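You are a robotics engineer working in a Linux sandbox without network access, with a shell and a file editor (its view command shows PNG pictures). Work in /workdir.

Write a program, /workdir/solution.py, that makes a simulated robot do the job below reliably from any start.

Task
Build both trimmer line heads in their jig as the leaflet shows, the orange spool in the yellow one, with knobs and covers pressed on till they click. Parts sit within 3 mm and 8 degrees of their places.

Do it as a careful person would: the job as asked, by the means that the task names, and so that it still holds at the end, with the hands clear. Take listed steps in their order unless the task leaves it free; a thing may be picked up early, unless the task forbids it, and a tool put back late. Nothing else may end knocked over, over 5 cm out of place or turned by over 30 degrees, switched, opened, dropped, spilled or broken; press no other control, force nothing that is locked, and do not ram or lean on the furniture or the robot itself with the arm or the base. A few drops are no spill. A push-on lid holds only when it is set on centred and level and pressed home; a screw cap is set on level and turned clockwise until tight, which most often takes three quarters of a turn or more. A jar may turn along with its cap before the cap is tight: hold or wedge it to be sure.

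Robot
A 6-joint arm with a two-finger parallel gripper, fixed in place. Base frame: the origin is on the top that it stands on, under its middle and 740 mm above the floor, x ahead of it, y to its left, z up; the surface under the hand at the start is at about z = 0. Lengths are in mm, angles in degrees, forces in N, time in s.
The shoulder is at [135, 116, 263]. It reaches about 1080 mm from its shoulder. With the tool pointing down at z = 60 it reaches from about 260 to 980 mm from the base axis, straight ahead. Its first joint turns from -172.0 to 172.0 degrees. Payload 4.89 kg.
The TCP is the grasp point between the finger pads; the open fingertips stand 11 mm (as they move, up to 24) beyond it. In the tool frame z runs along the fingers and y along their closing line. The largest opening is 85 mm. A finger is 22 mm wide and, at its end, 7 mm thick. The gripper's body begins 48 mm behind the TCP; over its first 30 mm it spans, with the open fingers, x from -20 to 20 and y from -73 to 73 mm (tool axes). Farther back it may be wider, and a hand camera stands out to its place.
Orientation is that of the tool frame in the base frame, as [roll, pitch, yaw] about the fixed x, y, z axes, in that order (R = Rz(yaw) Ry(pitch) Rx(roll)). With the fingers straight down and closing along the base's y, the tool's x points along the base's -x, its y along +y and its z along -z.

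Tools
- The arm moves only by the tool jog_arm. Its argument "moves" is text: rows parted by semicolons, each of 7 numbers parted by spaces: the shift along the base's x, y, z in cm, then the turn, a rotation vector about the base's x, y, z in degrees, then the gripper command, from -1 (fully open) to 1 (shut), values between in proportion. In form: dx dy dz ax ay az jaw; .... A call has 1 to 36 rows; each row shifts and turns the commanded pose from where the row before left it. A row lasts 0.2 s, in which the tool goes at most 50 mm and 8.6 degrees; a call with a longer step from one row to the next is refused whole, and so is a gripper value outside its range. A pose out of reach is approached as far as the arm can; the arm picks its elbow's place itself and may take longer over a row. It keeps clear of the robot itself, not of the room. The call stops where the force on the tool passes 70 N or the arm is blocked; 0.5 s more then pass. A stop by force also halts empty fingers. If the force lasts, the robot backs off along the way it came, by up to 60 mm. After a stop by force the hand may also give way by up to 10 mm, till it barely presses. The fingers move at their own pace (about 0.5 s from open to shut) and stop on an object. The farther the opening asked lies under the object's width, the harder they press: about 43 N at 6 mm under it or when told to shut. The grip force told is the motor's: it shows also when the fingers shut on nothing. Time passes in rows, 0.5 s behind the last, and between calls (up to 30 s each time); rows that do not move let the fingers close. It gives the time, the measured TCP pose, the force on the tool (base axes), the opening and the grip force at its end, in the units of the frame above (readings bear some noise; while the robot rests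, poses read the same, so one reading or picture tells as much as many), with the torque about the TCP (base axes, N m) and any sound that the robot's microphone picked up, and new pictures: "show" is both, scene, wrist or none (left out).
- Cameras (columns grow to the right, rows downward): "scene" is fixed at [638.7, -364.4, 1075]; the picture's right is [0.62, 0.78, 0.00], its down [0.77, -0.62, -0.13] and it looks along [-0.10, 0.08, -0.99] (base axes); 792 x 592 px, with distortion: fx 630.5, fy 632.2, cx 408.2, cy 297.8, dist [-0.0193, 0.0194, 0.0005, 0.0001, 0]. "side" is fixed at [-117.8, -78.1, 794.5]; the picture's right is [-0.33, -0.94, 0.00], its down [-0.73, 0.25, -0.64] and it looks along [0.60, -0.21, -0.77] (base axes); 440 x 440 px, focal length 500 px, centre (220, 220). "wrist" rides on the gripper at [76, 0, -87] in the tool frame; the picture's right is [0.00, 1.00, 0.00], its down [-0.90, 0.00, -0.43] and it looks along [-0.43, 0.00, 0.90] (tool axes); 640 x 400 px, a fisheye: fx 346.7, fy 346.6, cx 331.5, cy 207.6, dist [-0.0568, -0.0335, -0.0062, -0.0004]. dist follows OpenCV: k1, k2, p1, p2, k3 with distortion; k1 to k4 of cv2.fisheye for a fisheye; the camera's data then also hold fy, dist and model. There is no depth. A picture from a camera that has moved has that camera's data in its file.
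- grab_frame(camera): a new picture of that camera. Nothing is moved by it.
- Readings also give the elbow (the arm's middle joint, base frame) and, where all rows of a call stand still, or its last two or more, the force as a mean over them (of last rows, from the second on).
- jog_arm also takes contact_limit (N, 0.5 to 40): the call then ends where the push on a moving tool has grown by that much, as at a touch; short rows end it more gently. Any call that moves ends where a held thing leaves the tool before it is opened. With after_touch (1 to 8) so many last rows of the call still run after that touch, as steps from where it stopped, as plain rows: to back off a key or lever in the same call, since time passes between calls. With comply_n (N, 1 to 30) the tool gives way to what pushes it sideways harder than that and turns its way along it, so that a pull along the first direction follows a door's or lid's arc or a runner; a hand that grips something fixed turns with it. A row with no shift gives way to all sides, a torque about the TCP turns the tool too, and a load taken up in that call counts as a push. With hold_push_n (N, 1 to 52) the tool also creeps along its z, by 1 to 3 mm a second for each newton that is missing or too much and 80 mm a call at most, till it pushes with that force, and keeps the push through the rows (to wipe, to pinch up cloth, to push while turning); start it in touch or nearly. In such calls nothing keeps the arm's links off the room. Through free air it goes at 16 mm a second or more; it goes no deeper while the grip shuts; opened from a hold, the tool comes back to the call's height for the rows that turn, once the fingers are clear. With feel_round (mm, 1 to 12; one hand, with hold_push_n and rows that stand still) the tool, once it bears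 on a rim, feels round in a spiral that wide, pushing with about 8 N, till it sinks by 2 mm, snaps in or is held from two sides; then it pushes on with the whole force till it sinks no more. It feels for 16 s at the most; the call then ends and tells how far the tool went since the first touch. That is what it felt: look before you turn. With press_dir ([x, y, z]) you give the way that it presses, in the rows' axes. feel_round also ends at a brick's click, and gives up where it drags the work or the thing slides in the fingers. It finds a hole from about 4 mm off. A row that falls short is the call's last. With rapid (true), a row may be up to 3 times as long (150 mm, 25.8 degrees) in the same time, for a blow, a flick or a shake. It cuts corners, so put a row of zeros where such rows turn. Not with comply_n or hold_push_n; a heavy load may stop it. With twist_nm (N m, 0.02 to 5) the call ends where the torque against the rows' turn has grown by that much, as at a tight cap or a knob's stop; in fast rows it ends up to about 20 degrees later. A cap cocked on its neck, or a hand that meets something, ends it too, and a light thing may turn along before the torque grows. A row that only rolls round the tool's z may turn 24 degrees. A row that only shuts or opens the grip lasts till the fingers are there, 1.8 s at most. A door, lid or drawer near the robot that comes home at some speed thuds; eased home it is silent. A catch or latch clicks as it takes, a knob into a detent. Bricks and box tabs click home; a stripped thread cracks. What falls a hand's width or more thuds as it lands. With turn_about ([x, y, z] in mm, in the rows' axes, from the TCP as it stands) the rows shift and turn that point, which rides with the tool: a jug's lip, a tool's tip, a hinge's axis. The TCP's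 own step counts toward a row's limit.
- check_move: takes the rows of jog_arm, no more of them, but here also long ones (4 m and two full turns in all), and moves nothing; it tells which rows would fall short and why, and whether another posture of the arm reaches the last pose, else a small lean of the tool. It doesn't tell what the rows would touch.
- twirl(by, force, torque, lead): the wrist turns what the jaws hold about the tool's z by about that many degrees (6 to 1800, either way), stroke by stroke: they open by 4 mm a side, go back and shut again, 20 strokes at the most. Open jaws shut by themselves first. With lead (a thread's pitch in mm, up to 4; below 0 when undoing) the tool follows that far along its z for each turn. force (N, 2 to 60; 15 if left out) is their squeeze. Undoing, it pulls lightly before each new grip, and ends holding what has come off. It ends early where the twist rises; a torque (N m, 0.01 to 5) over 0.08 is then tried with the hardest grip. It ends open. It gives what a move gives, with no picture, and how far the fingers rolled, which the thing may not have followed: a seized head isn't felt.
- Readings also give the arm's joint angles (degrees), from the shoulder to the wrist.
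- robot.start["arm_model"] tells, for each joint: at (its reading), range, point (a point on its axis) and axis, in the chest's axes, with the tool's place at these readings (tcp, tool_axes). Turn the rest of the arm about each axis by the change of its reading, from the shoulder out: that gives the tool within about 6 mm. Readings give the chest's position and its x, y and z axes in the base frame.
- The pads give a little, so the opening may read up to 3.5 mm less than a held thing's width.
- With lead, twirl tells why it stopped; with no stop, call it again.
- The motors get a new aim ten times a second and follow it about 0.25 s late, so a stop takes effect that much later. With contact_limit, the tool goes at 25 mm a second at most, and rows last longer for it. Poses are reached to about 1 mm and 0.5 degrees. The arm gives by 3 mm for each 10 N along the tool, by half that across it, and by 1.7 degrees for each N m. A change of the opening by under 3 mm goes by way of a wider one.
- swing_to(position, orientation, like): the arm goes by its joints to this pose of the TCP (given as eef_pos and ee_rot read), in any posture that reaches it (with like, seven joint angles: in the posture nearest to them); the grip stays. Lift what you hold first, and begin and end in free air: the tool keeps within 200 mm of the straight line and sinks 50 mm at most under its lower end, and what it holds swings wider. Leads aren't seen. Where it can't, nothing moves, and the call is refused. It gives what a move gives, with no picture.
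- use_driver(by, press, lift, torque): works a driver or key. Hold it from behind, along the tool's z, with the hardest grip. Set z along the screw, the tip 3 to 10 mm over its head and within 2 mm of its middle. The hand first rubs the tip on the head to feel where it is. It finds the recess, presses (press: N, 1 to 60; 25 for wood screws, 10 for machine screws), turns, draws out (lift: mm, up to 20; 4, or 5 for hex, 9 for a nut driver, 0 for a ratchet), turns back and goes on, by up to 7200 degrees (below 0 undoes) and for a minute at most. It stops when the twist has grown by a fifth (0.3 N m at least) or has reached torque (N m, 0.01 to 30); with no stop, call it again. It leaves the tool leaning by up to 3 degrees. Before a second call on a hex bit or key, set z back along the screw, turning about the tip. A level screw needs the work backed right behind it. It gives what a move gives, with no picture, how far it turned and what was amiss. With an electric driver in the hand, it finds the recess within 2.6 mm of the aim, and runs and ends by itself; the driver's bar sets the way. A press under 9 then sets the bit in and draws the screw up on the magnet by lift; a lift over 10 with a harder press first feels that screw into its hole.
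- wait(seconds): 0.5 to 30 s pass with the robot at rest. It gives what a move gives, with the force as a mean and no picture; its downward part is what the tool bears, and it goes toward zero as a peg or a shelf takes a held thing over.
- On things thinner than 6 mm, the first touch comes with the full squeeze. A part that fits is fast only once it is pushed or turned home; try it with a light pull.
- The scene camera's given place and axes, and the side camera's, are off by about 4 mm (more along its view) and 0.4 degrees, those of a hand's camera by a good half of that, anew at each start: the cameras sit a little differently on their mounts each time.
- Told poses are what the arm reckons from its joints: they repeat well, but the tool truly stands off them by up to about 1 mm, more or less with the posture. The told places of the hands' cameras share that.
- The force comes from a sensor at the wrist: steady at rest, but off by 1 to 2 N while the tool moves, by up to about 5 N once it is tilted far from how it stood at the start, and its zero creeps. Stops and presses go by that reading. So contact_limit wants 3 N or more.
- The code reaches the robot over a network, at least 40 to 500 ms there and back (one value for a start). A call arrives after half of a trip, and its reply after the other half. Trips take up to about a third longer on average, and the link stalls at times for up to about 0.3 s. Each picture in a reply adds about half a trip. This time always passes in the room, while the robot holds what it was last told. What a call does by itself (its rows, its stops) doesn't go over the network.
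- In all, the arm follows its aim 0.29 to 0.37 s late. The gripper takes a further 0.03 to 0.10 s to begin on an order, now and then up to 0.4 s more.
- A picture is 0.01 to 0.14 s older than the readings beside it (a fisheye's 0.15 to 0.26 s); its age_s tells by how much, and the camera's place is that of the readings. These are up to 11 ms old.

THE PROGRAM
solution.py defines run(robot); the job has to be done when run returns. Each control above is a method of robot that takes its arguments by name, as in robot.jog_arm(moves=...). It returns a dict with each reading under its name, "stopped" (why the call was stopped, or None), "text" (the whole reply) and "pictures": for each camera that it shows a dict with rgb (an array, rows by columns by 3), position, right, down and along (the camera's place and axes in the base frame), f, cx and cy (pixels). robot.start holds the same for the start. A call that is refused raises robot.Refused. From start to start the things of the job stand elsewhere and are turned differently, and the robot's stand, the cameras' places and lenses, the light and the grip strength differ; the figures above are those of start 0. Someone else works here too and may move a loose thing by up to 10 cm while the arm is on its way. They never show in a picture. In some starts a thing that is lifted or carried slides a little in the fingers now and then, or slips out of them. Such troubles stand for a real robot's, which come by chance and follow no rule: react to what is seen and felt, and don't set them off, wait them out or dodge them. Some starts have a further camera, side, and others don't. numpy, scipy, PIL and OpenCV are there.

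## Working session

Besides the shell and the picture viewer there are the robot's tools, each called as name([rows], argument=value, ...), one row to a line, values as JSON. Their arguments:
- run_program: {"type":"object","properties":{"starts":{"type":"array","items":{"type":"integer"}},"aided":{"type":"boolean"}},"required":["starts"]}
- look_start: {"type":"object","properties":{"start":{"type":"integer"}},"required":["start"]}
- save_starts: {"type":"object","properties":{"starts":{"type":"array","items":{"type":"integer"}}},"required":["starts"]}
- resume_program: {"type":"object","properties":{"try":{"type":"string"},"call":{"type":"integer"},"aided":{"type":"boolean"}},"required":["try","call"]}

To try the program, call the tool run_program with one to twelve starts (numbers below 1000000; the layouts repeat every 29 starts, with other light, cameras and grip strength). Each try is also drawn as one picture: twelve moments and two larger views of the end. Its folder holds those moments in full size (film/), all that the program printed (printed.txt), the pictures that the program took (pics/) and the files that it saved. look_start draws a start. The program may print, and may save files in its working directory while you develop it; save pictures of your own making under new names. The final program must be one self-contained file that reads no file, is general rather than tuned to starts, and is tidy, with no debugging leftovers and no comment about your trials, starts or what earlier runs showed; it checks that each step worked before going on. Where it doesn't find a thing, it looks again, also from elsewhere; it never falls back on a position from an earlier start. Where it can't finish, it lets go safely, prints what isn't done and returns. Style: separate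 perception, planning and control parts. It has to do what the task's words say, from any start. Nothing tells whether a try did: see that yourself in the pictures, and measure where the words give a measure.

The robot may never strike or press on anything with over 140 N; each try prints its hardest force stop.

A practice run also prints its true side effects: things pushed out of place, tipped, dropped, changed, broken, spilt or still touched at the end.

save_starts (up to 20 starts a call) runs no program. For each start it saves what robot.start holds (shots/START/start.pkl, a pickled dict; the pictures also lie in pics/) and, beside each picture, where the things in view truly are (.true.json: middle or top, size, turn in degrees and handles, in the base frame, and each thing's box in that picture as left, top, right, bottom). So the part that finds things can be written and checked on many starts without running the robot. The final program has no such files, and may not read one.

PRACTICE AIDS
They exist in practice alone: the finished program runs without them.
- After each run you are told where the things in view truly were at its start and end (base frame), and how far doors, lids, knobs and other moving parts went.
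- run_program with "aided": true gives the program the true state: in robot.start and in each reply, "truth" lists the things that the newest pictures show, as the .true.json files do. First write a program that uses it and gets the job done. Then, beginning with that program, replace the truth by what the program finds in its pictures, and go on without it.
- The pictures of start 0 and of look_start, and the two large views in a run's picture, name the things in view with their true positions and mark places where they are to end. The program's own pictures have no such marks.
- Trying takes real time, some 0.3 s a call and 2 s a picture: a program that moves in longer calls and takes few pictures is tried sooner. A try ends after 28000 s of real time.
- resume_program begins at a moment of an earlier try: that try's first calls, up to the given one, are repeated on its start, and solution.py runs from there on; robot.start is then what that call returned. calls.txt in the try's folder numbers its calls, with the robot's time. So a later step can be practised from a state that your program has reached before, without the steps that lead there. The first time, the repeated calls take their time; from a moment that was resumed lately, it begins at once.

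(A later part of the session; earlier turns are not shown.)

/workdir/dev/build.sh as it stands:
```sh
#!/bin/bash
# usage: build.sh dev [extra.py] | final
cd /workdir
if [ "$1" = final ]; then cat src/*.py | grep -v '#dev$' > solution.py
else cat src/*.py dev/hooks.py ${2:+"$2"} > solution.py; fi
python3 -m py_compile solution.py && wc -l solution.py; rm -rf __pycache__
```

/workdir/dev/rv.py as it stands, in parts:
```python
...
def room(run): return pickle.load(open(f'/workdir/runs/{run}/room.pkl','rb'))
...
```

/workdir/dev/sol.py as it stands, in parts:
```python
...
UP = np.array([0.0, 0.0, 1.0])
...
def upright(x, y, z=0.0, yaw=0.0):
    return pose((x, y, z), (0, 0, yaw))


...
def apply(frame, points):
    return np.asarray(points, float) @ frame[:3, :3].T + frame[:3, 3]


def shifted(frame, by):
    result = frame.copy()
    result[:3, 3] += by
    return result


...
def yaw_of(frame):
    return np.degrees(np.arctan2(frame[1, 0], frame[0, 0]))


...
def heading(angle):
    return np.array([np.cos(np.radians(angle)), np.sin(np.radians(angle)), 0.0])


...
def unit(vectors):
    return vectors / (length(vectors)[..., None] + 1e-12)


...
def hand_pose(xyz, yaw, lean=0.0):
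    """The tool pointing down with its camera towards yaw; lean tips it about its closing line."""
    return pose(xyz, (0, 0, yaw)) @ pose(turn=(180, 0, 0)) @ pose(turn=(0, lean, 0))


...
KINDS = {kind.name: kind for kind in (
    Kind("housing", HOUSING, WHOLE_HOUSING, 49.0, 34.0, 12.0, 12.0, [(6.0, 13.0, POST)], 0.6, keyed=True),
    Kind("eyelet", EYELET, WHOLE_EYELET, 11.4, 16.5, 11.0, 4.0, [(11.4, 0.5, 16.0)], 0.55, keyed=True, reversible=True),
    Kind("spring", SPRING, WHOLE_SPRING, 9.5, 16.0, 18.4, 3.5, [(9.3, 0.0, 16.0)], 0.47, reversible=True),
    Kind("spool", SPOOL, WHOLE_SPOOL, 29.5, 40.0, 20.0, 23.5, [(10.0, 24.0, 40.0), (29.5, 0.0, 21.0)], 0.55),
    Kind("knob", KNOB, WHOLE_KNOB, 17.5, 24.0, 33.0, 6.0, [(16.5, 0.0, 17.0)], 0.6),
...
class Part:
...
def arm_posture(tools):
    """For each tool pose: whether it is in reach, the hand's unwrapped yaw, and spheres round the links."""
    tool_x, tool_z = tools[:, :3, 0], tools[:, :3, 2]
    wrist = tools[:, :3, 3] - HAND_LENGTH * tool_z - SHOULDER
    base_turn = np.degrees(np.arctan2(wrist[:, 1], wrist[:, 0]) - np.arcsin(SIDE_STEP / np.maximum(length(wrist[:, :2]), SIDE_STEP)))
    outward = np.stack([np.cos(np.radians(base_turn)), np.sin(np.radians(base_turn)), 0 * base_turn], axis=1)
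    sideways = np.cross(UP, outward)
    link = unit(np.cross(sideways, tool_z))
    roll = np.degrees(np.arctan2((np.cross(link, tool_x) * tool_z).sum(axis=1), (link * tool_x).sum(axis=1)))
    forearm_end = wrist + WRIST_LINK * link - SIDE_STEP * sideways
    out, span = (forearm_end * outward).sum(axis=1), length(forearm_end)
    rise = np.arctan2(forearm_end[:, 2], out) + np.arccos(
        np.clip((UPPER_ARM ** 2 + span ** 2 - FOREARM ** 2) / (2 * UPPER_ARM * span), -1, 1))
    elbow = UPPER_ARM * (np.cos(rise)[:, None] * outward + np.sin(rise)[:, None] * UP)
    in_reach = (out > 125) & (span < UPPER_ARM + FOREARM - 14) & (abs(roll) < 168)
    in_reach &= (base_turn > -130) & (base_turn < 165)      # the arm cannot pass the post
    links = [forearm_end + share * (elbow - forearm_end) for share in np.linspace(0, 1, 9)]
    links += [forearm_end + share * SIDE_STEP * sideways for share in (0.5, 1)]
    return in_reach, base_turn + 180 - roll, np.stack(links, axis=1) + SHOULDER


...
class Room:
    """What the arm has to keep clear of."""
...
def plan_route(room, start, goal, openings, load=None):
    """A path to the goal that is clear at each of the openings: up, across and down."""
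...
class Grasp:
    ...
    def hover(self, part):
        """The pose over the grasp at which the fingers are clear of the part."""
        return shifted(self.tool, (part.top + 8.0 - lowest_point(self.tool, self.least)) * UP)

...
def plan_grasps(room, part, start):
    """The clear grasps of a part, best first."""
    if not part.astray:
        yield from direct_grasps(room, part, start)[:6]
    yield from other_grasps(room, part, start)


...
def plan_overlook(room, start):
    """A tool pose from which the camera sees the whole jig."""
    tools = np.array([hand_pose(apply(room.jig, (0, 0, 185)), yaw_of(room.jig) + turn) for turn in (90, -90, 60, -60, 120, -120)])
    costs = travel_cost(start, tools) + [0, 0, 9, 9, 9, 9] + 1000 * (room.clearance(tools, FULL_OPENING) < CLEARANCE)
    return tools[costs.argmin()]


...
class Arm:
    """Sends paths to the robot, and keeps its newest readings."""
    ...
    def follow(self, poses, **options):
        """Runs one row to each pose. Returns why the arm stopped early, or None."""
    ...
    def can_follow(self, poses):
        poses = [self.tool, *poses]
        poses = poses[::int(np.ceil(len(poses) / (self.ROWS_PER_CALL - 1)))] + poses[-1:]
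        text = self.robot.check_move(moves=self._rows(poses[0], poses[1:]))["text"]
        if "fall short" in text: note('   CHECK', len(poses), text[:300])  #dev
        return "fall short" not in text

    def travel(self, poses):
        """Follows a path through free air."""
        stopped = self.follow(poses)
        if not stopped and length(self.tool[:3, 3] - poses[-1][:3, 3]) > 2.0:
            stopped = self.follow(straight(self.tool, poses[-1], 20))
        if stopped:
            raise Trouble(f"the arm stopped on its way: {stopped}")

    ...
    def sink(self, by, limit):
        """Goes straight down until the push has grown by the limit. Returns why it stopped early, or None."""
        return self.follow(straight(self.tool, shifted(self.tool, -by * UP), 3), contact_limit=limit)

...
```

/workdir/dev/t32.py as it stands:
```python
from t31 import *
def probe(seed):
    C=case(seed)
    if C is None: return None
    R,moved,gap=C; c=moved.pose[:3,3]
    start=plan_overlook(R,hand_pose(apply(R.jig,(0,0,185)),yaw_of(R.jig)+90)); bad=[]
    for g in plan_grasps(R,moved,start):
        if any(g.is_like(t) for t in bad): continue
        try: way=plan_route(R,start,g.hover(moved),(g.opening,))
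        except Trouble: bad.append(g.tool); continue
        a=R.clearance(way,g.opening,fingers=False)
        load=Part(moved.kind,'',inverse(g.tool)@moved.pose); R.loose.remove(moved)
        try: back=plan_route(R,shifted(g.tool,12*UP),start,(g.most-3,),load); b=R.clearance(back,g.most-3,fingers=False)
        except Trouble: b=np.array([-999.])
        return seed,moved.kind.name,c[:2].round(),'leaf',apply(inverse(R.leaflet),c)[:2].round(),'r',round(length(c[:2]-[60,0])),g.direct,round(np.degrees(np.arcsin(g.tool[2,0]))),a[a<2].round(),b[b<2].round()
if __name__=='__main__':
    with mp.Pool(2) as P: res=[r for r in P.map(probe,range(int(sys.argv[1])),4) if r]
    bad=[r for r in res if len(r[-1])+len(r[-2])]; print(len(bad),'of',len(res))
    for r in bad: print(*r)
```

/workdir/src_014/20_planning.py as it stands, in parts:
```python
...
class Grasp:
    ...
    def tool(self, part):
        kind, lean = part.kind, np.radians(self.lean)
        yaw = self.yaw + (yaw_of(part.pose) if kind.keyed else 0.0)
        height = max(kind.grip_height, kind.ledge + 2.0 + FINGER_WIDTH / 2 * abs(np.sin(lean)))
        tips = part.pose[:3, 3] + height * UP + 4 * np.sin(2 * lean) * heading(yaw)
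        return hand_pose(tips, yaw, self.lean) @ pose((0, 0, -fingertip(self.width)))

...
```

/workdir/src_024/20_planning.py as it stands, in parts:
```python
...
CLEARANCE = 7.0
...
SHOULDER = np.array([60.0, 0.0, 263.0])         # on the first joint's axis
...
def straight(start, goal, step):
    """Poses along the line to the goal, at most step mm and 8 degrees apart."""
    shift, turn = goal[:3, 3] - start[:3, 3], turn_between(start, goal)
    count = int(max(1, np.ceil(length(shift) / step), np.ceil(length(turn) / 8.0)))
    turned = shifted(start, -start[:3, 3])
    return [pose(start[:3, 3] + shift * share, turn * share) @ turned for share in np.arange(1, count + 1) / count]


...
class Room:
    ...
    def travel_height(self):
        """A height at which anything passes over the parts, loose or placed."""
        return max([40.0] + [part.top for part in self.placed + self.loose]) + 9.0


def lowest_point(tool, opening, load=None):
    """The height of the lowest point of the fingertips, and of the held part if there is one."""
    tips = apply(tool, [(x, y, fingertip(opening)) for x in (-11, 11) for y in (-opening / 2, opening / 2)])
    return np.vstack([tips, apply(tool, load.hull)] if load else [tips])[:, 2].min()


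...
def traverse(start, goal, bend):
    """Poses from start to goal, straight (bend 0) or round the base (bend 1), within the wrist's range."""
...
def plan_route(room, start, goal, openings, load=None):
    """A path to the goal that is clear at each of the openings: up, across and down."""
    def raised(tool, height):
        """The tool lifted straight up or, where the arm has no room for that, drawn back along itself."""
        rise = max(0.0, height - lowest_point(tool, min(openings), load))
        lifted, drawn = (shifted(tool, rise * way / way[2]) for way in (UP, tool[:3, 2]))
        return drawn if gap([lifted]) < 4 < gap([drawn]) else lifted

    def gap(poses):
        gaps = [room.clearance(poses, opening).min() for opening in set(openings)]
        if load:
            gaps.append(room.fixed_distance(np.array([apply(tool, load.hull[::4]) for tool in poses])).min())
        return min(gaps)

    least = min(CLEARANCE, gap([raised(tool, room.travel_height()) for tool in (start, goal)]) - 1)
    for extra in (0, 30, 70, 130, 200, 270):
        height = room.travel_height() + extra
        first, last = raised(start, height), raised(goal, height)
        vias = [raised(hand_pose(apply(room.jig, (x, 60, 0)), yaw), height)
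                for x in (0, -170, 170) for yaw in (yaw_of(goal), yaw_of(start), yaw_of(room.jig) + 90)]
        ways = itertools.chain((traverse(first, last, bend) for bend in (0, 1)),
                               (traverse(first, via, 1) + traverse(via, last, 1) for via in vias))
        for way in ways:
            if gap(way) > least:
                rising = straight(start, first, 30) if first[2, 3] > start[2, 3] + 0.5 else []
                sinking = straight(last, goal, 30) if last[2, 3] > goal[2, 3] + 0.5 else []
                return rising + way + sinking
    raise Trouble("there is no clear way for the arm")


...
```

```bash
cd /workdir && python3 - <<'E'
p='src/20_planning.py'; s=open(p).read()
old=s[s.index('        """The tool lifted straight up or'):s.index("    def gap(poses):")]
new='''        """The tool lifted straight up or, where the arm has no room for that, along itself or towards the base."""
        rise = max(0.0, height - lowest_point(tool, min(openings), load))
        inward = unit((SHOULDER - tool[:3, 3]) * [1, 1, 0])
        options = [shifted(tool, rise * way / way[2]) for way in (UP, tool[:3, 2], UP + 0.2 * inward)]
        return next((option for option in options if gap([option]) > 4), options[0])

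'''
s=s.replace(old,new)
s=s.replace("least = min(CLEARANCE, gap([raised(tool, room.travel_height()) for tool in (start, goal)]) - 1)","least = np.clip(gap([raised(tool, room.travel_height()) for tool in (start, goal)]) - 1, -6, CLEARANCE)")
open(p,'w').write(s)
E
cat > dev/exp7.py <<'E'
def run(robot):
    arm = Arm(robot)
    def at(span, z):
        r = np.hypot(np.sqrt(span ** 2 - (z + 242 - 263) ** 2) + 100, 134)
        return hand_pose(np.array([60, 0, 0]) + r * heading(-5) + z * UP, 170)
    arm.travel(traverse(arm.tool, at(780, 110), 1))
    for span in (790, 798, 803, 806, 808, 810, 812, 814):
        goal = at(span, 110)
        ok = arm.can_follow([goal])
        stopped = arm.follow(straight(arm.tool, goal, 12) + [goal])
        a = arm.tool[:3, 3] - goal[:3, 3]
        low = at(span, 110); low[2, 3] -= 20
        s2 = arm.sink(20, 5); b = arm.tool[:3, 3] - low[:3, 3]; f = arm.reading['force']
        s3 = arm.follow(straight(arm.tool, goal, 12))
        print(span, ok, stopped, a.round(1), s2, b.round(1), f, s3, arm.reading['joint angles'])
E
dev/build.sh dev dev/exp7.py
```

```text
1900 solution.py
```

run_program(starts=[117])

```text
start 117: the program ran to its end; ended at 49 s after 33 calls; force stops 0; side effects: none; picture: runs/025_start117/film.png
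truly, at the start (base frame, mm): line eyelet middle [851.0, -398.0, 8.0], turned 63.0 degrees; line eyelet middle [605.0, -443.0, 8.0], turned 179.0 degrees; yellow housing middle [681.0, -136.0, 17.0], turned -15.0 degrees; coil spring middle [722.0, -403.0, 8.0], turned 22.0 degrees; orange line spool middle [774.0, -282.0, 20.0], turned -83.0 degrees; line eyelet middle [162.0, -350.0, 8.0], turned -65.0 degrees; line eyelet middle [346.0, -352.0, 8.0], turned 152.0 degrees; red housing middle [373.0, -151.0, 17.0], turned -154.0 degrees; coil spring middle [369.0, -258.0, 8.0], turned -71.0 degrees; green line spool middle [272.0, -370.0, 20.0], turned 108.0 degrees; bump knob middle [861.0, -501.0, 12.0], turned 47.0 degrees; yellow cover middle [516.0, -120.0, 10.0], turned -128.0 degrees; bump knob middle [255.0, -540.0, 12.0], turned 172.0 degrees; red cover middle [464.0, -429.0, 10.0], turned 116.0 degrees
truly, at the end (base frame, mm): line eyelet middle [851.0, -398.0, 8.0], turned 63.0 degrees; line eyelet middle [605.0, -443.0, 8.0], turned 179.0 degrees; yellow housing middle [681.0, -136.0, 17.0], turned -15.0 degrees; coil spring middle [722.0, -403.0, 8.0], turned 22.0 degrees; orange line spool middle [774.0, -282.0, 20.0], turned -83.0 degrees; line eyelet middle [162.0, -350.0, 8.0], turned -65.0 degrees; line eyelet middle [346.0, -352.0, 8.0], turned 152.0 degrees; red housing middle [373.0, -151.0, 17.0], turned -154.0 degrees; coil spring middle [369.0, -258.0, 8.0], turned -71.0 degrees; green line spool middle [272.0, -370.0, 20.0], turned 108.0 degrees; bump knob middle [861.0, -501.0, 12.0], turned 47.0 degrees; yellow cover middle [516.0, -120.0, 10.0], turned -128.0 degrees; bump knob middle [255.0, -540.0, 12.0], turned 172.0 degrees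; red cover middle [464.0, -429.0, 10.0], turned 116.0 degrees
790 True None [-0.2  0.1 -0.4] None [-0.2  0.   0. ] [-1.0, -0.9, 0.2] None [-13.6, 69.3, 0.0, 29.7, 99.0, 90.0, -3.8]
798 True None [0.  0.2 0.3] None [ 0.2 -0.2  0.4] [-1.2, -0.6, 0.4] None [-13.6, 71.8, 0.0, 24.6, 96.4, 90.0, -3.7]
803 True None [-0.6  0.5 -0.2] None [-0.3  0.1 -0.8] [-0.8, 0.1, 0.9] None [-13.5, 73.4, 0.0, 21.3, 94.7, 90.0, -3.6]
806 True None [-0. -0.  0.] None [ 0.3 -0.4 -0.2] [-0.1, -1.1, 0.4] None [-13.4, 74.7, 0.0, 18.6, 93.4, 90.0, -3.6]
808 True None [-0.5 -1.  -0.2] None [ 0.  -0.6 -0.7] [-1.1, -0.6, 0.6] None [-13.5, 75.2, 0.0, 17.8, 92.9, 90.0, -3.1]
810 True None [ 0.  -0.2  0.1] None [ 0.4  0.1 -0.4] [-0.6, -0.3, 0.2] None [-13.4, 76.3, 0.0, 15.3, 91.8, 90.0, -3.6]
812 True None [-0.3 -0.1  0.1] None [ 0.1 -0.6  0.2] [-1.0, -0.5, 0.6] None [-13.4, 77.2, 0.0, 13.6, 90.9, 90.0, -3.5]
814 True None [-0.3 -0.1 -0.1] None [-0.5 -0.3 -0.3] [-1.0, 0.2, 0.6] None [-13.3, 78.9, 0.0, 10.1, 89.1, 90.0, -3.5]
```

```bash
cd /workdir && sed -i 's/(span < UPPER_ARM + FOREARM - 14)/(span < UPPER_ARM + FOREARM - 7)/' src/20_planning.py && cd dev && python3 t32.py 900 && python3 t31.py 105 204 629 731 859 1149 && python3 - <<'E'
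from rv import *
import sol
sol.note=lambda *a: None
jig,leaf,mount=room('024_start117')
for xy in ((798.45,-539.82),(797,-541),(799,-545)):
    R=Room(jig,leaf); part=Part(KINDS['knob'],'',upright(*xy,yaw=-5.1)); R.loose=[part]
    start=plan_overlook(R,hand_pose(apply(R.jig,(0,0,185)),yaw_of(R.jig)+90))
    for g in itertools.islice(plan_grasps(R,part,start),3):
        try: plan_route(R,start,g.hover(part),(g.opening,)); ok=True
        except Trouble: ok=False
        print(xy,g.direct,g.tool[:3,3].round(),round(yaw_of(g.tool)),round(np.degrees(np.arcsin(g.tool[2,0]))),ok)
E
```

```text
6 of 897
107 spool [ 272. -198.] leaf [ 286. -311.] r 291 False 0 [] [-2.]
165 spring [ 263. -199.] leaf [ 295. -309.] r 285 False 0 [-1.] [-1. -1.]
342 spring [ 229. -225.] leaf [ 335. -233.] r 282 False 0 [-2.] [-2. -3.]
437 spring [ 245. -220.] leaf [ 314. -302.] r 288 False 0 [] [2.]
618 housing [348.  33.] leaf [-440. -178.] r 290 False -11 [] [-0.]
859 eyelet [ 165. -870.] leaf [-240.   41.] r 876 False -11 [] [-100. -100.    1.]
Counter({None: 4, 'topples': 2}) max time 1
105 spring [-203. -254.] leaf [ 446. -168.] jig [-514.  -73.] r 366 gap 84 0 0 None
204 knob [ 794. -562.] leaf [-250.   54.] jig [ 243. -264.] r 925 gap 23 0 1 None
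629 knob [ 793. -590.] leaf [-249.   62.] jig [ 243. -290.] r 941 gap 21 0 0 None
731 eyelet [ 204. -596.] leaf [243.  88.] jig [-246. -296.] r 613 gap 22 0 1 topples
859 eyelet [ 165. -870.] leaf [-240.   41.] jig [ 181. -248.] r 876 gap 19 0 1 topples
1149 spring [-183. -218.] leaf [ 456. -208.] jig [-525.  -33.] r 326 gap 57 0 0 None
(798.45, -539.82) False [ 798. -540.   26.] 172 0 True
(798.45, -539.82) False [ 798. -540.   26.] 7 0 True
(798.45, -539.82) False [ 798. -540.   26.] 180 0 True
(797, -541) False [ 800. -541.   26.] 172 0 True
(797, -541) False [ 800. -541.   26.] 7 0 True
(797, -541) False [ 800. -541.   26.] 180 0 True
(799, -545) False [ 799. -545.   32.] 172 0 True
(799, -545) False [ 799. -545.   32.] 7 0 True
(799, -545) False [ 799. -545.   32.] 180 0 True
```

```bash
cd /workdir && dev/build.sh dev
```

```text
1885 solution.py
```

run_program(starts=[117,118,119,120,121,122,123,124,125,126,127,128])

```text
start 117: the program ran to its end; ended at 822 s after 436 calls; force stops 0; side effects: none; picture: runs/026_start117/film.png
truly, at the start (base frame, mm): line eyelet middle [851.0, -398.0, 8.0], turned 63.0 degrees; line eyelet middle [605.0, -443.0, 8.0], turned 179.0 degrees; yellow housing middle [681.0, -136.0, 17.0], turned -15.0 degrees; coil spring middle [722.0, -403.0, 8.0], turned 22.0 degrees; orange line spool middle [774.0, -282.0, 20.0], turned -83.0 degrees; line eyelet middle [162.0, -350.0, 8.0], turned -65.0 degrees; line eyelet middle [346.0, -352.0, 8.0], turned 152.0 degrees; red housing middle [373.0, -151.0, 17.0], turned -154.0 degrees; coil spring middle [369.0, -258.0, 8.0], turned -71.0 degrees; green line spool middle [272.0, -370.0, 20.0], turned 108.0 degrees; bump knob middle [861.0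, -501.0, 12.0], turned 47.0 degrees; yellow cover middle [516.0, -120.0, 10.0], turned -128.0 degrees; bump knob middle [255.0, -540.0, 12.0], turned 172.0 degrees; red cover middle [464.0, -429.0, 10.0], turned 116.0 degrees
truly, at the end (base frame, mm): line eyelet middle [443.0, -299.0, 31.0], turned 0.0 degrees; line eyelet middle [658.0, -300.0, 31.0], turned -180.0 degrees; yellow housing middle [619.0, -300.0, 27.0], turned 0.0 degrees; coil spring middle [619.0, -300.0, 22.0], turned 110.0 degrees; orange line spool middle [619.0, -300.0, 38.0], turned -130.0 degrees; line eyelet middle [522.0, -300.0, 31.0], turned 0.0 degrees; line eyelet middle [580.0, -299.0, 31.0], turned -180.0 degrees; red housing middle [483.0, -300.0, 27.0], turned 180.0 degrees; coil spring middle [483.0, -299.0, 22.0], turned -86.0 degrees; green line spool middle [483.0, -300.0, 38.0], turned 62.0 degrees; bump knob middle [619.0, -300.0, 56.0], turned 36.0 degrees; yellow cover middle [619.0, -300.0, 49.0], turned -174.0 degrees; bump knob middle [483.0, -300.0, 56.0], turned 160.0 degrees; red cover middle [483.0, -300.0, 49.0], turned -157.0 degrees; line head leaflet middle [537.0, -604.0, 133.0], turned -180.0 degrees
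Both heads are built.

start 118: the program ran to its end; ended at 705 s after 387 calls; force stops 0; side effects: none; picture: runs/026_start118/film.png
truly, at the start (base frame, mm): line eyelet middle [869.0, -376.0, 8.0], turned 93.0 degrees; line eyelet middle [772.0, -320.0, 8.0], turned 115.0 degrees; yellow housing middle [484.0, -176.0, 17.0], turned 84.0 degrees; coil spring middle [877.0, -205.0, 8.0], turned 9.0 degrees; orange line spool middle [765.0, -413.0, 20.0], turned 12.0 degrees; line eyelet middle [321.0, -228.0, 8.0], turned -56.0 degrees; line eyelet middle [366.0, -213.0, 8.0], turned 16.0 degrees; red housing middle [219.0, -145.0, 17.0], turned -87.0 degrees; coil spring middle [320.0, -269.0, 8.0], turned 115.0 degrees; green line spool middle [352.0, -357.0, 20.0], turned -152.0 degrees; bump knob middle [515.0, -423.0, 12.0], turned 114.0 degrees; yellow cover middle [620.0, -443.0, 10.0], turned -174.0 degrees; bump knob middle [367.0, -473.0, 12.0], turned 161.0 degrees; red cover middle [220.0, -457.0, 10.0], turned 170.0 degrees; line head leaflet middle [562.0, -617.0, 133.0], turned -180.0 degrees
truly, at the end (base frame, mm): line eyelet middle [443.0, -300.0, 31.0], turned 180.0 degrees; line eyelet middle [658.0, -300.0, 31.0], turned -180.0 degrees; yellow housing middle [619.0, -300.0, 27.0], turned 0.0 degrees; coil spring middle [482.0, -300.0, 22.0], turned -36.0 degrees; orange line spool middle [619.0, -301.0, 38.0], turned -34.0 degrees; line eyelet middle [522.0, -300.0, 31.0], turned 0.0 degrees; line eyelet middle [579.0, -301.0, 31.0], turned 0.0 degrees; red housing middle [483.0, -300.0, 27.0], turned 0.0 degrees; coil spring middle [619.0, -300.0, 22.0], turned 39.0 degrees; green line spool middle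 [483.0, -300.0, 38.0], turned 171.0 degrees; bump knob middle [619.0, -301.0, 56.0], turned 11.0 degrees; yellow cover middle [619.0, -300.0, 49.0], turned 137.0 degrees; bump knob middle [483.0, -300.0, 56.0], turned 101.0 degrees; red cover middle [483.0, -300.0, 49.0], turned 170.0 degrees; line head leaflet middle [562.0, -617.0, 133.0], turned -180.0 degrees
Trying again with the eyelet of the red head: the eyelet does not sit in the fingers as it did.
Both heads are built.

start 119: the program ran to its end; ended at 597 s after 392 calls; force stops 0; side effects: none; picture: runs/026_start119/film.png
truly, at the start (base frame, mm): line eyelet middle [642.0, -182.0, 8.0], turned 14.0 degrees; line eyelet middle [558.0, -187.0, 8.0], turned -13.0 degrees; yellow housing middle [758.0, -56.0, 17.0], turned -67.0 degrees; coil spring middle [822.0, -321.0, 8.0], turned 6.0 degrees; orange line spool middle [915.0, -240.0, 20.0], turned 31.0 degrees; line eyelet middle [249.0, -191.0, 8.0], turned 39.0 degrees; line eyelet middle [156.0, -338.0, 8.0], turned -166.0 degrees; red housing middle [355.0, -284.0, 17.0], turned -144.0 degrees; coil spring middle [218.0, -301.0, 8.0], turned 2.0 degrees; green line spool middle [466.0, -144.0, 20.0], turned 57.0 degrees; bump knob middle [901.0, -472.0, 12.0], turned 39.0 degrees; yellow cover middle [762.0, -418.0, 10.0], turned 24.0 degrees; bump knob middle [262.0, -473.0, 12.0], turned -102.0 degrees; red cover middle [422.0, -438.0, 10.0], turned -156.0 degrees; line head leaflet middle [547.0, -628.0, 133.0], turned -179.0 degrees
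truly, at the end (base frame, mm): line eyelet middle [657.0, -300.0, 31.0], turned 0.0 degrees; line eyelet middle [580.0, -299.0, 31.0], turned -1.0 degrees; yellow housing middle [619.0, -300.0, 27.0], turned 0.0 degrees; coil spring middle [619.0, -300.0, 22.0], turned -38.0 degrees; orange line spool middle [619.0, -300.0, 38.0], turned 18.0 degrees; line eyelet middle [443.0, -301.0, 31.0], turned 1.0 degrees; line eyelet middle [521.0, -299.0, 31.0], turned 1.0 degrees; red housing middle [482.0, -300.0, 27.0], turned -179.0 degrees; coil spring middle [482.0, -300.0, 22.0], turned 2.0 degrees; green line spool middle [482.0, -300.0, 38.0], turned 11.0 degrees; bump knob middle [619.0, -300.0, 56.0], turned -6.0 degrees; yellow cover middle [619.0, -300.0, 49.0], turned -24.0 degrees; bump knob middle [482.0, -300.0, 56.0], turned -102.0 degrees; red cover middle [482.0, -300.0, 49.0], turned 159.0 degrees; line head leaflet middle [547.0, -628.0, 133.0], turned -179.0 degrees
Both heads are built.

start 120: the program ran to its end; ended at 842 s after 446 calls; force stops 0; side effects: none; picture: runs/026_start120/film.png
truly, at the start (base frame, mm): line eyelet middle [125.0, -586.0, 8.0], turned 167.0 degrees; line eyelet middle [31.0, -475.0, 8.0], turned 172.0 degrees; yellow housing middle [324.0, -181.0, 17.0], turned -81.0 degrees; coil spring middle [356.0, -487.0, 8.0], turned 91.0 degrees; orange line spool middle [127.0, -240.0, 20.0], turned 17.0 degrees; line eyelet middle [233.0, -683.0, 8.0], turned -9.0 degrees; line eyelet middle [255.0, -736.0, 8.0], turned -10.0 degrees; red housing middle [427.0, -832.0, 17.0], turned 67.0 degrees; coil spring middle [172.0, -685.0, 8.0], turned -107.0 degrees; green line spool middle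 [136.0, -791.0, 20.0], turned 135.0 degrees; bump knob middle [455.0, -217.0, 12.0], turned 144.0 degrees; yellow cover middle [352.0, -319.0, 10.0], turned 60.0 degrees; bump knob middle [388.0, -710.0, 12.0], turned -64.0 degrees; red cover middle [391.0, -585.0, 10.0], turned -81.0 degrees; line head leaflet middle [566.0, -513.0, 133.0], turned -88.0 degrees
truly, at the end (base frame, mm): line eyelet middle [250.0, -392.0, 31.0], turned 90.0 degrees; line eyelet middle [251.0, -472.0, 31.0], turned 90.0 degrees; yellow housing middle [250.0, -432.0, 27.0], turned -90.0 degrees; coil spring middle [250.0, -432.0, 22.0], turned -180.0 degrees; orange line spool middle [127.0, -240.0, 20.0], turned 17.0 degrees; line eyelet middle [251.0, -529.0, 31.0], turned -90.0 degrees; line eyelet middle [250.0, -608.0, 31.0], turned -90.0 degrees; red housing middle [250.0, -568.0, 27.0], turned 90.0 degrees; coil spring middle [250.0, -569.0, 22.0], turned -62.0 degrees; green line spool middle [136.0, -791.0, 20.0], turned 135.0 degrees; bump knob middle [455.0, -217.0, 12.0], turned 144.0 degrees; yellow cover middle [352.0, -319.0, 10.0], turned 60.0 degrees; bump knob middle [388.0, -710.0, 12.0], turned -64.0 degrees; red cover middle [391.0, -585.0, 10.0], turned -81.0 degrees; line head leaflet middle [566.0, -513.0, 133.0], turned -88.0 degrees
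Trying again with the orange spool of the yellow head: the orange spool has moved.
Trying again with the orange spool of the yellow head: the orange spool has moved.
Trying again with the orange spool of the yellow head: the orange spool has moved.
Trying again with the orange spool of the yellow head: the orange spool has moved.
Trying again with the orange spool of the yellow head: the orange spool has moved.
Trying again with the orange spool of the yellow head: the orange spool has moved.
Trying again with the orange spool of the yellow head: the orange spool has moved.
Trying again with the orange spool of the yellow head: the orange spool has moved.
Trying again with the orange spool of the yellow head: the orange spool has moved.
Trying again with the orange spool of the yellow head: the orange spool has moved.
Trying again with the orange spool of the yellow head: the orange spool has moved.
Trying again with the orange spool of the yellow head: the orange spool has moved.
Trying again with the orange spool of the yellow head: the orange spool has moved.
Trying again with the orange spool of the yellow head: the orange spool has moved.
Trying again with the orange spool of the yellow head: the orange spool has moved.
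Trying again with the orange spool of the yellow head: the orange spool has moved.
Trying again with the orange spool of the yellow head: the orange spool has moved.
Trying again with the orange spool of the yellow head: the orange spool has moved.
Trying again with the orange spool of the yellow head: the orange spool has moved.
Trying again with the orange spool of the yellow head: the orange spool has moved.
Trying again with the orange spool of the yellow head: the orange spool has moved.
Trying again with the orange spool of the yellow head: the orange spool has moved.
Trying again with the orange spool of the yellow head: the orange spool has moved.
Trying again with the orange spool of the yellow head: the orange spool has moved.
Stopped: the orange spool of the yellow head took too many tries.
Not done: orange spool of the yellow head; green spool of the red head; knob of the yellow head; knob of the red head; yellow cover of the yellow head; red cover of the red head.

start 121: the program ran to its end; ended at 684 s after 428 calls; force stops 0; side effects: none; picture: runs/026_start121/film.png
truly, at the start (base frame, mm): line eyelet middle [760.0, -120.0, 8.0], turned -53.0 degrees; line eyelet middle [656.0, -66.0, 8.0], turned -86.0 degrees; yellow housing middle [754.0, -211.0, 17.0], turned 14.0 degrees; coil spring middle [907.0, -136.0, 8.0], turned -33.0 degrees; orange line spool middle [559.0, 28.0, 20.0], turned 16.0 degrees; line eyelet middle [337.0, -324.0, 8.0], turned -71.0 degrees; line eyelet middle [276.0, -261.0, 8.0], turned 165.0 degrees; red housing middle [202.0, -74.0, 17.0], turned -136.0 degrees; coil spring middle [450.0, -326.0, 8.0], turned 69.0 degrees; green line spool middle [458.0, -86.0, 20.0], turned 55.0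 degrees; bump knob middle [825.0, -376.0, 12.0], turned -71.0 degrees; yellow cover middle [600.0, -318.0, 10.0], turned 36.0 degrees; bump knob middle [214.0, -242.0, 12.0], turned 117.0 degrees; red cover middle [137.0, -360.0, 10.0], turned 111.0 degrees; line head leaflet middle [476.0, -509.0, 133.0], turned -176.0 degrees
truly, at the end (base frame, mm): line eyelet middle [393.0, -200.0, 31.0], turned 0.0 degrees; line eyelet middle [608.0, -200.0, 31.0], turned -1.0 degrees; yellow housing middle [568.0, -200.0, 27.0], turned -1.0 degrees; coil spring middle [433.0, -200.0, 22.0], turned -94.0 degrees; orange line spool middle [569.0, -200.0, 38.0], turned -31.0 degrees; line eyelet middle [529.0, -200.0, 31.0], turned -1.0 degrees; line eyelet middle [472.0, -200.0, 31.0], turned -180.0 degrees; red housing middle [432.0, -200.0, 27.0], turned 180.0 degrees; coil spring middle [569.0, -200.0, 22.0], turned 158.0 degrees; green line spool middle [432.0, -200.0, 38.0], turned 141.0 degrees; bump knob middle [432.0, -200.0, 56.0], turned -67.0 degrees; yellow cover middle [568.0, -200.0, 49.0], turned 124.0 degrees; bump knob middle [569.0, -200.0, 56.0], turned -154.0 degrees; red cover middle [432.0, -200.0, 49.0], turned 33.0 degrees; line head leaflet middle [476.0, -509.0, 133.0], turned -176.0 degrees
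Trying again with the eyelet of the yellow head: the eyelet does not sit in the fingers as it did.
Trying again with the spring of the red head: the spring does not sit in the fingers as it did.
Both heads are built.

start 122: the program ran to its end; ended at 605 s after 399 calls; force stops 0; side effects: none; picture: runs/026_start122/film.png
truly, at the start (base frame, mm): line eyelet middle [802.0, -472.0, 8.0], turned -143.0 degrees; line eyelet middle [655.0, -284.0, 8.0], turned -87.0 degrees; yellow housing middle [540.0, -143.0, 17.0], turned -106.0 degrees; coil spring middle [656.0, -390.0, 8.0], turned -24.0 degrees; orange line spool middle [727.0, -342.0, 20.0], turned -34.0 degrees; line eyelet middle [182.0, -518.0, 8.0], turned 30.0 degrees; line eyelet middle [166.0, -428.0, 8.0], turned -114.0 degrees; red housing middle [126.0, -300.0, 17.0], turned 19.0 degrees; coil spring middle [274.0, -306.0, 8.0], turned -140.0 degrees; green line spool middle [368.0, -79.0, 20.0], turned 21.0 degrees; bump knob middle [708.0, -484.0, 12.0], turned 81.0 degrees; yellow cover middle [486.0, -422.0, 10.0], turned 26.0 degrees; bump knob middle [253.0, -426.0, 12.0], turned 96.0 degrees; red cover middle [348.0, -449.0, 10.0], turned -178.0 degrees; line head leaflet middle [450.0, -604.0, 133.0], turned -180.0 degrees
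truly, at the end (base frame, mm): line eyelet middle [344.0, -301.0, 31.0], turned 180.0 degrees; line eyelet middle [557.0, -300.0, 31.0], turned -1.0 degrees; yellow housing middle [518.0, -300.0, 27.0], turned 179.0 degrees; coil spring middle [518.0, -300.0, 22.0], turned -71.0 degrees; orange line spool middle [518.0, -300.0, 38.0], turned -79.0 degrees; line eyelet middle [422.0, -300.0, 31.0], turned 0.0 degrees; line eyelet middle [479.0, -299.0, 31.0], turned 179.0 degrees; red housing middle [383.0, -300.0, 27.0], turned 0.0 degrees; coil spring middle [383.0, -300.0, 22.0], turned -146.0 degrees; green line spool middle [382.0, -300.0, 38.0], turned -67.0 degrees; bump knob middle [518.0, -300.0, 56.0], turned 35.0 degrees; yellow cover middle [518.0, -300.0, 49.0], turned 109.0 degrees; bump knob middle [382.0, -300.0, 56.0], turned 126.0 degrees; red cover middle [383.0, -300.0, 49.0], turned -91.0 degrees; line head leaflet middle [450.0, -604.0, 133.0], turned -180.0 degrees
Trying again with the eyelet of the red head: the eyelet does not sit in the fingers as it did.
Trying again with the yellow cover of the yellow head: the yellow cover has moved.
Both heads are built.

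start 123: the program ran to its end; ended at 845 s after 428 calls; force stops 0; side effects: none; picture: runs/026_start123/film.png
truly, at the start (base frame, mm): line eyelet middle [346.0, -288.0, 8.0], turned 80.0 degrees; line eyelet middle [260.0, -331.0, 8.0], turned 121.0 degrees; yellow housing middle [56.0, -470.0, 17.0], turned 63.0 degrees; coil spring middle [316.0, -347.0, 8.0], turned -1.0 degrees; orange line spool middle [23.0, -327.0, 20.0], turned 37.0 degrees; line eyelet middle [55.0, -595.0, 8.0], turned 76.0 degrees; line eyelet middle [285.0, -809.0, 8.0], turned 178.0 degrees; red housing middle [165.0, -914.0, 17.0], turned -103.0 degrees; coil spring middle [414.0, -741.0, 8.0], turned -125.0 degrees; green line spool middle [287.0, -748.0, 20.0], turned 180.0 degrees; bump knob middle [194.0, -299.0, 12.0], turned 111.0 degrees; yellow cover middle [368.0, -435.0, 10.0], turned -10.0 degrees; bump knob middle [179.0, -764.0, 12.0], turned -62.0 degrees; red cover middle [377.0, -631.0, 10.0], turned 70.0 degrees
truly, at the end (base frame, mm): line eyelet middle [251.0, -472.0, 31.0], turned 90.0 degrees; line eyelet middle [250.0, -393.0, 31.0], turned 90.0 degrees; yellow housing middle [250.0, -432.0, 27.0], turned 90.0 degrees; coil spring middle [250.0, -433.0, 22.0], turned 15.0 degrees; orange line spool middle [250.0, -433.0, 38.0], turned 77.0 degrees; line eyelet middle [250.0, -530.0, 31.0], turned 90.0 degrees; line eyelet middle [250.0, -608.0, 31.0], turned 90.0 degrees; red housing middle [250.0, -568.0, 27.0], turned -90.0 degrees; coil spring middle [251.0, -569.0, 22.0], turned -64.0 degrees; green line spool middle [250.0, -569.0, 38.0], turned 54.0 degrees; bump knob middle [250.0, -433.0, 56.0], turned 20.0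 degrees; yellow cover middle [250.0, -432.0, 49.0], turned -106.0 degrees; bump knob middle [250.0, -569.0, 56.0], turned 164.0 degrees; red cover middle [250.0, -568.0, 49.0], turned -21.0 degrees; line head leaflet middle [568.0, -496.0, 133.0], turned -92.0 degrees
Trying again with the eyelet of the red head: the eyelet has slipped out.
Trying again with the spring of the red head: the spring is not where it was seen.
Trying again with the spring of the red head: the spring has slipped out.
Both heads are built.

start 124: the program ran to its end; ended at 572 s after 383 calls; force stops 0; side effects: none; picture: runs/026_start124/film.png
truly, at the start (base frame, mm): line eyelet middle [623.0, 22.0, 8.0], turned -106.0 degrees; line eyelet middle [682.0, -379.0, 8.0], turned 102.0 degrees; yellow housing middle [751.0, -219.0, 17.0], turned -88.0 degrees; coil spring middle [804.0, -326.0, 8.0], turned -53.0 degrees; orange line spool middle [886.0, -177.0, 20.0], turned -177.0 degrees; line eyelet middle [179.0, -269.0, 8.0], turned 101.0 degrees; line eyelet middle [194.0, -421.0, 8.0], turned -17.0 degrees; red housing middle [299.0, -119.0, 17.0], turned 8.0 degrees; coil spring middle [177.0, -333.0, 8.0], turned 141.0 degrees; green line spool middle [324.0, -389.0, 20.0], turned 60.0 degrees; bump knob middle [682.0, -303.0, 12.0], turned -43.0 degrees; yellow cover middle [584.0, -97.0, 10.0], turned -166.0 degrees; bump knob middle [313.0, -294.0, 12.0], turned 79.0 degrees; red cover middle [487.0, -383.0, 10.0], turned 150.0 degrees; line head leaflet middle [543.0, -561.0, 133.0], turned -179.0 degrees
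truly, at the end (base frame, mm): line eyelet middle [530.0, -251.0, 31.0], turned -180.0 degrees; line eyelet middle [608.0, -250.0, 31.0], turned -180.0 degrees; yellow housing middle [569.0, -250.0, 27.0], turned 0.0 degrees; coil spring middle [569.0, -250.0, 22.0], turned -99.0 degrees; orange line spool middle [569.0, -250.0, 38.0], turned 180.0 degrees; line eyelet middle [471.0, -250.0, 31.0], turned -180.0 degrees; red housing middle [432.0, -250.0, 27.0], turned 0.0 degrees; coil spring middle [432.0, -250.0, 22.0], turned 95.0 degrees; green line spool middle [432.0, -250.0, 38.0], turned 24.0 degrees; bump knob middle [569.0, -250.0, 56.0], turned -28.0 degrees; yellow cover middle [569.0, -250.0, 49.0], turned 142.0 degrees; bump knob middle [432.0, -250.0, 56.0], turned 65.0 degrees; red cover middle [432.0, -250.0, 49.0], turned 54.0 degrees; line head leaflet middle [543.0, -561.0, 133.0], turned -179.0 degrees
Both heads are built.

start 125: the program ran to its end; ended at 727 s after 367 calls; force stops 0; side effects: none; picture: runs/026_start125/film.png
truly, at the start (base frame, mm): line eyelet middle [160.0, -352.0, 8.0], turned -37.0 degrees; line eyelet middle [202.0, -377.0, 8.0], turned -172.0 degrees; yellow housing middle [351.0, -48.0, 17.0], turned 66.0 degrees; coil spring middle [461.0, -127.0, 8.0], turned 132.0 degrees; orange line spool middle [445.0, -479.0, 20.0], turned 98.0 degrees; line eyelet middle [369.0, -643.0, 8.0], turned -127.0 degrees; line eyelet middle [428.0, -567.0, 8.0], turned -125.0 degrees; red housing middle [272.0, -683.0, 17.0], turned -67.0 degrees; coil spring middle [181.0, -594.0, 8.0], turned -10.0 degrees; green line spool middle [82.0, -691.0, 20.0], turned -29.0 degrees; bump knob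 middle [210.0, -178.0, 12.0], turned 145.0 degrees; yellow cover middle [455.0, -339.0, 10.0], turned -82.0 degrees; bump knob middle [482.0, -616.0, 12.0], turned 15.0 degrees; red cover middle [529.0, -771.0, 10.0], turned 138.0 degrees
truly, at the end (base frame, mm): line eyelet middle [299.0, -343.0, 31.0], turned -90.0 degrees; line eyelet middle [300.0, -422.0, 31.0], turned -90.0 degrees; yellow housing middle [300.0, -383.0, 27.0], turned 90.0 degrees; coil spring middle [300.0, -518.0, 22.0], turned 131.0 degrees; orange line spool middle [300.0, -383.0, 38.0], turned -173.0 degrees; line eyelet middle [300.0, -557.0, 31.0], turned -90.0 degrees; line eyelet middle [300.0, -479.0, 31.0], turned -91.0 degrees; red housing middle [300.0, -518.0, 27.0], turned -90.0 degrees; coil spring middle [300.0, -382.0, 22.0], turned -99.0 degrees; green line spool middle [300.0, -519.0, 38.0], turned -159.0 degrees; bump knob middle [300.0, -383.0, 56.0], turned 118.0 degrees; yellow cover middle [300.0, -383.0, 49.0], turned 8.0 degrees; bump knob middle [300.0, -519.0, 56.0], turned -75.0 degrees; red cover middle [300.0, -518.0, 49.0], turned -133.0 degrees; line head leaflet middle [624.0, -400.0, 133.0], turned -92.0 degrees
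Both heads are built.

start 126: the program ran to its end; ended at 622 s after 404 calls; force stops 0; side effects: none; picture: runs/026_start126/film.png
truly, at the start (base frame, mm): line eyelet middle [420.0, 103.0, 8.0], turned -7.0 degrees; line eyelet middle [604.0, 135.0, 8.0], turned 149.0 degrees; yellow housing middle [457.0, -366.0, 17.0], turned -140.0 degrees; coil spring middle [472.0, 84.0, 8.0], turned 168.0 degrees; orange line spool middle [378.0, 50.0, 20.0], turned -28.0 degrees; line eyelet middle [360.0, -244.0, 8.0], turned 90.0 degrees; line eyelet middle [697.0, -256.0, 8.0], turned -111.0 degrees; red housing middle [660.0, -346.0, 17.0], turned -44.0 degrees; coil spring middle [791.0, -297.0, 8.0], turned 0.0 degrees; green line spool middle [524.0, -524.0, 20.0], turned -165.0 degrees; bump knob middle [282.0, -112.0, 12.0], turned -79.0 degrees; yellow cover middle [587.0, -14.0, 10.0], turned -45.0 degrees; bump knob middle [818.0, -338.0, 12.0], turned 129.0 degrees; red cover middle [663.0, -132.0, 10.0], turned 101.0 degrees; line head leaflet middle [821.0, -14.0, 133.0], turned -47.0 degrees
truly, at the end (base frame, mm): line eyelet middle [551.0, -197.0, 31.0], turned -45.0 degrees; line eyelet middle [606.0, -253.0, 31.0], turned 135.0 degrees; yellow housing middle [483.0, -129.0, 27.0], turned 135.0 degrees; orange line spool middle [483.0, -129.0, 38.0], turned -59.0 degrees; line eyelet middle [510.0, -156.0, 31.0], turned 135.0 degrees; line eyelet middle [455.0, -101.0, 31.0], turned -45.0 degrees; red housing middle [578.0, -225.0, 27.0], turned -45.0 degrees; coil spring middle [579.0, -225.0, 22.0], turned 16.0 degrees; green line spool middle [579.0, -225.0, 38.0], turned -107.0 degrees; bump knob middle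 [483.0, -129.0, 56.0], turned -123.0 degrees; yellow cover middle [483.0, -129.0, 49.0], turned 85.0 degrees; bump knob middle [579.0, -225.0, 56.0], turned -95.0 degrees; red cover middle [578.0, -225.0, 49.0], turned -139.0 degrees; line head leaflet middle [821.0, -14.0, 133.0], turned -47.0 degrees
Trying again with the eyelet of the yellow head: the eyelet does not sit in the fingers as it did.
Trying again with the green spool of the red head: the green spool is not where it was seen.
Both heads are built.

start 127: the program ran to its end; ended at 680 s after 396 calls; force stops 0; side effects: none; picture: runs/026_start127/film.png
truly, at the start (base frame, mm): line eyelet middle [320.0, -143.0, 8.0], turned 33.0 degrees; line eyelet middle [170.0, -384.0, 8.0], turned -157.0 degrees; yellow housing middle [253.0, -248.0, 17.0], turned -85.0 degrees; coil spring middle [339.0, -234.0, 8.0], turned 14.0 degrees; orange line spool middle [241.0, -108.0, 20.0], turned -114.0 degrees; line eyelet middle [275.0, -794.0, 8.0], turned 29.0 degrees; line eyelet middle [264.0, -629.0, 8.0], turned -22.0 degrees; red housing middle [133.0, -557.0, 17.0], turned 87.0 degrees; coil spring middle [312.0, -703.0, 8.0], turned 113.0 degrees; green line spool middle [403.0, -861.0, 20.0], turned -30.0 degrees; bump knob middle [435.0, -273.0, 12.0], turned -75.0 degrees; yellow cover middle [440.0, -150.0, 10.0], turned 83.0 degrees; bump knob middle [169.0, -718.0, 12.0], turned 8.0 degrees; red cover middle [451.0, -545.0, 10.0], turned -90.0 degrees; line head leaflet middle [607.0, -490.0, 133.0], turned -89.0 degrees
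truly, at the end (base frame, mm): line eyelet middle [300.0, -479.0, 31.0], turned 90.0 degrees; line eyelet middle [300.0, -343.0, 31.0], turned -90.0 degrees; yellow housing middle [300.0, -382.0, 27.0], turned -90.0 degrees; coil spring middle [300.0, -382.0, 22.0], turned -76.0 degrees; orange line spool middle [300.0, -383.0, 38.0], turned -66.0 degrees; line eyelet middle [300.0, -558.0, 31.0], turned 90.0 degrees; line eyelet middle [300.0, -422.0, 31.0], turned -90.0 degrees; red housing middle [300.0, -519.0, 27.0], turned 90.0 degrees; coil spring middle [300.0, -519.0, 22.0], turned -21.0 degrees; green line spool middle [300.0, -519.0, 38.0], turned -123.0 degrees; bump knob middle [300.0, -383.0, 56.0], turned -165.0 degrees; yellow cover middle [300.0, -382.0, 49.0], turned 72.0 degrees; bump knob middle [300.0, -519.0, 56.0], turned -122.0 degrees; red cover middle [300.0, -519.0, 49.0], turned 180.0 degrees; line head leaflet middle [607.0, -490.0, 133.0], turned -89.0 degrees
Trying again with the eyelet of the red head: the eyelet does not sit in the fingers as it did.
Both heads are built.

start 128: the program ran to its end; ended at 648 s after 395 calls; force stops 0; side effects: none; picture: runs/026_start128/film.png
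truly, at the start (base frame, mm): line eyelet middle [329.0, -247.0, 8.0], turned 100.0 degrees; line eyelet middle [399.0, -124.0, 8.0], turned 17.0 degrees; yellow housing middle [98.0, -464.0, 17.0], turned -59.0 degrees; coil spring middle [473.0, -176.0, 8.0], turned 57.0 degrees; orange line spool middle [225.0, -47.0, 20.0], turned 159.0 degrees; line eyelet middle [315.0, -802.0, 8.0], turned 51.0 degrees; line eyelet middle [447.0, -669.0, 8.0], turned 36.0 degrees; red housing middle [153.0, -651.0, 17.0], turned 2.0 degrees; coil spring middle [456.0, -732.0, 8.0], turned -68.0 degrees; green line spool middle [369.0, -687.0, 20.0], turned 57.0 degrees; bump knob middle [240.0, -176.0, 12.0], turned -122.0 degrees; yellow cover middle [447.0, -288.0, 10.0], turned -82.0 degrees; bump knob middle [255.0, -850.0, 12.0], turned -154.0 degrees; red cover middle [537.0, -788.0, 10.0], turned -10.0 degrees; line head leaflet middle [632.0, -424.0, 133.0], turned -90.0 degrees
truly, at the end (base frame, mm): line eyelet middle [301.0, -343.0, 31.0], turned 90.0 degrees; line eyelet middle [300.0, -558.0, 31.0], turned 90.0 degrees; yellow housing middle [300.0, -382.0, 27.0], turned -90.0 degrees; coil spring middle [300.0, -518.0, 22.0], turned 56.0 degrees; orange line spool middle [300.0, -383.0, 38.0], turned -161.0 degrees; line eyelet middle [300.0, -479.0, 31.0], turned 90.0 degrees; line eyelet middle [300.0, -422.0, 31.0], turned 90.0 degrees; red housing middle [300.0, -518.0, 27.0], turned 90.0 degrees; coil spring middle [300.0, -382.0, 22.0], turned -84.0 degrees; green line spool middle [300.0, -518.0, 38.0], turned 128.0 degrees; bump knob middle [300.0, -383.0, 56.0], turned -125.0 degrees; yellow cover middle [300.0, -382.0, 49.0], turned 2.0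 degrees; bump knob middle [300.0, -518.0, 56.0], turned -68.0 degrees; red cover middle [300.0, -518.0, 49.0], turned 61.0 degrees; line head leaflet middle [632.0, -424.0, 133.0], turned -90.0 degrees
Both heads are built.
```

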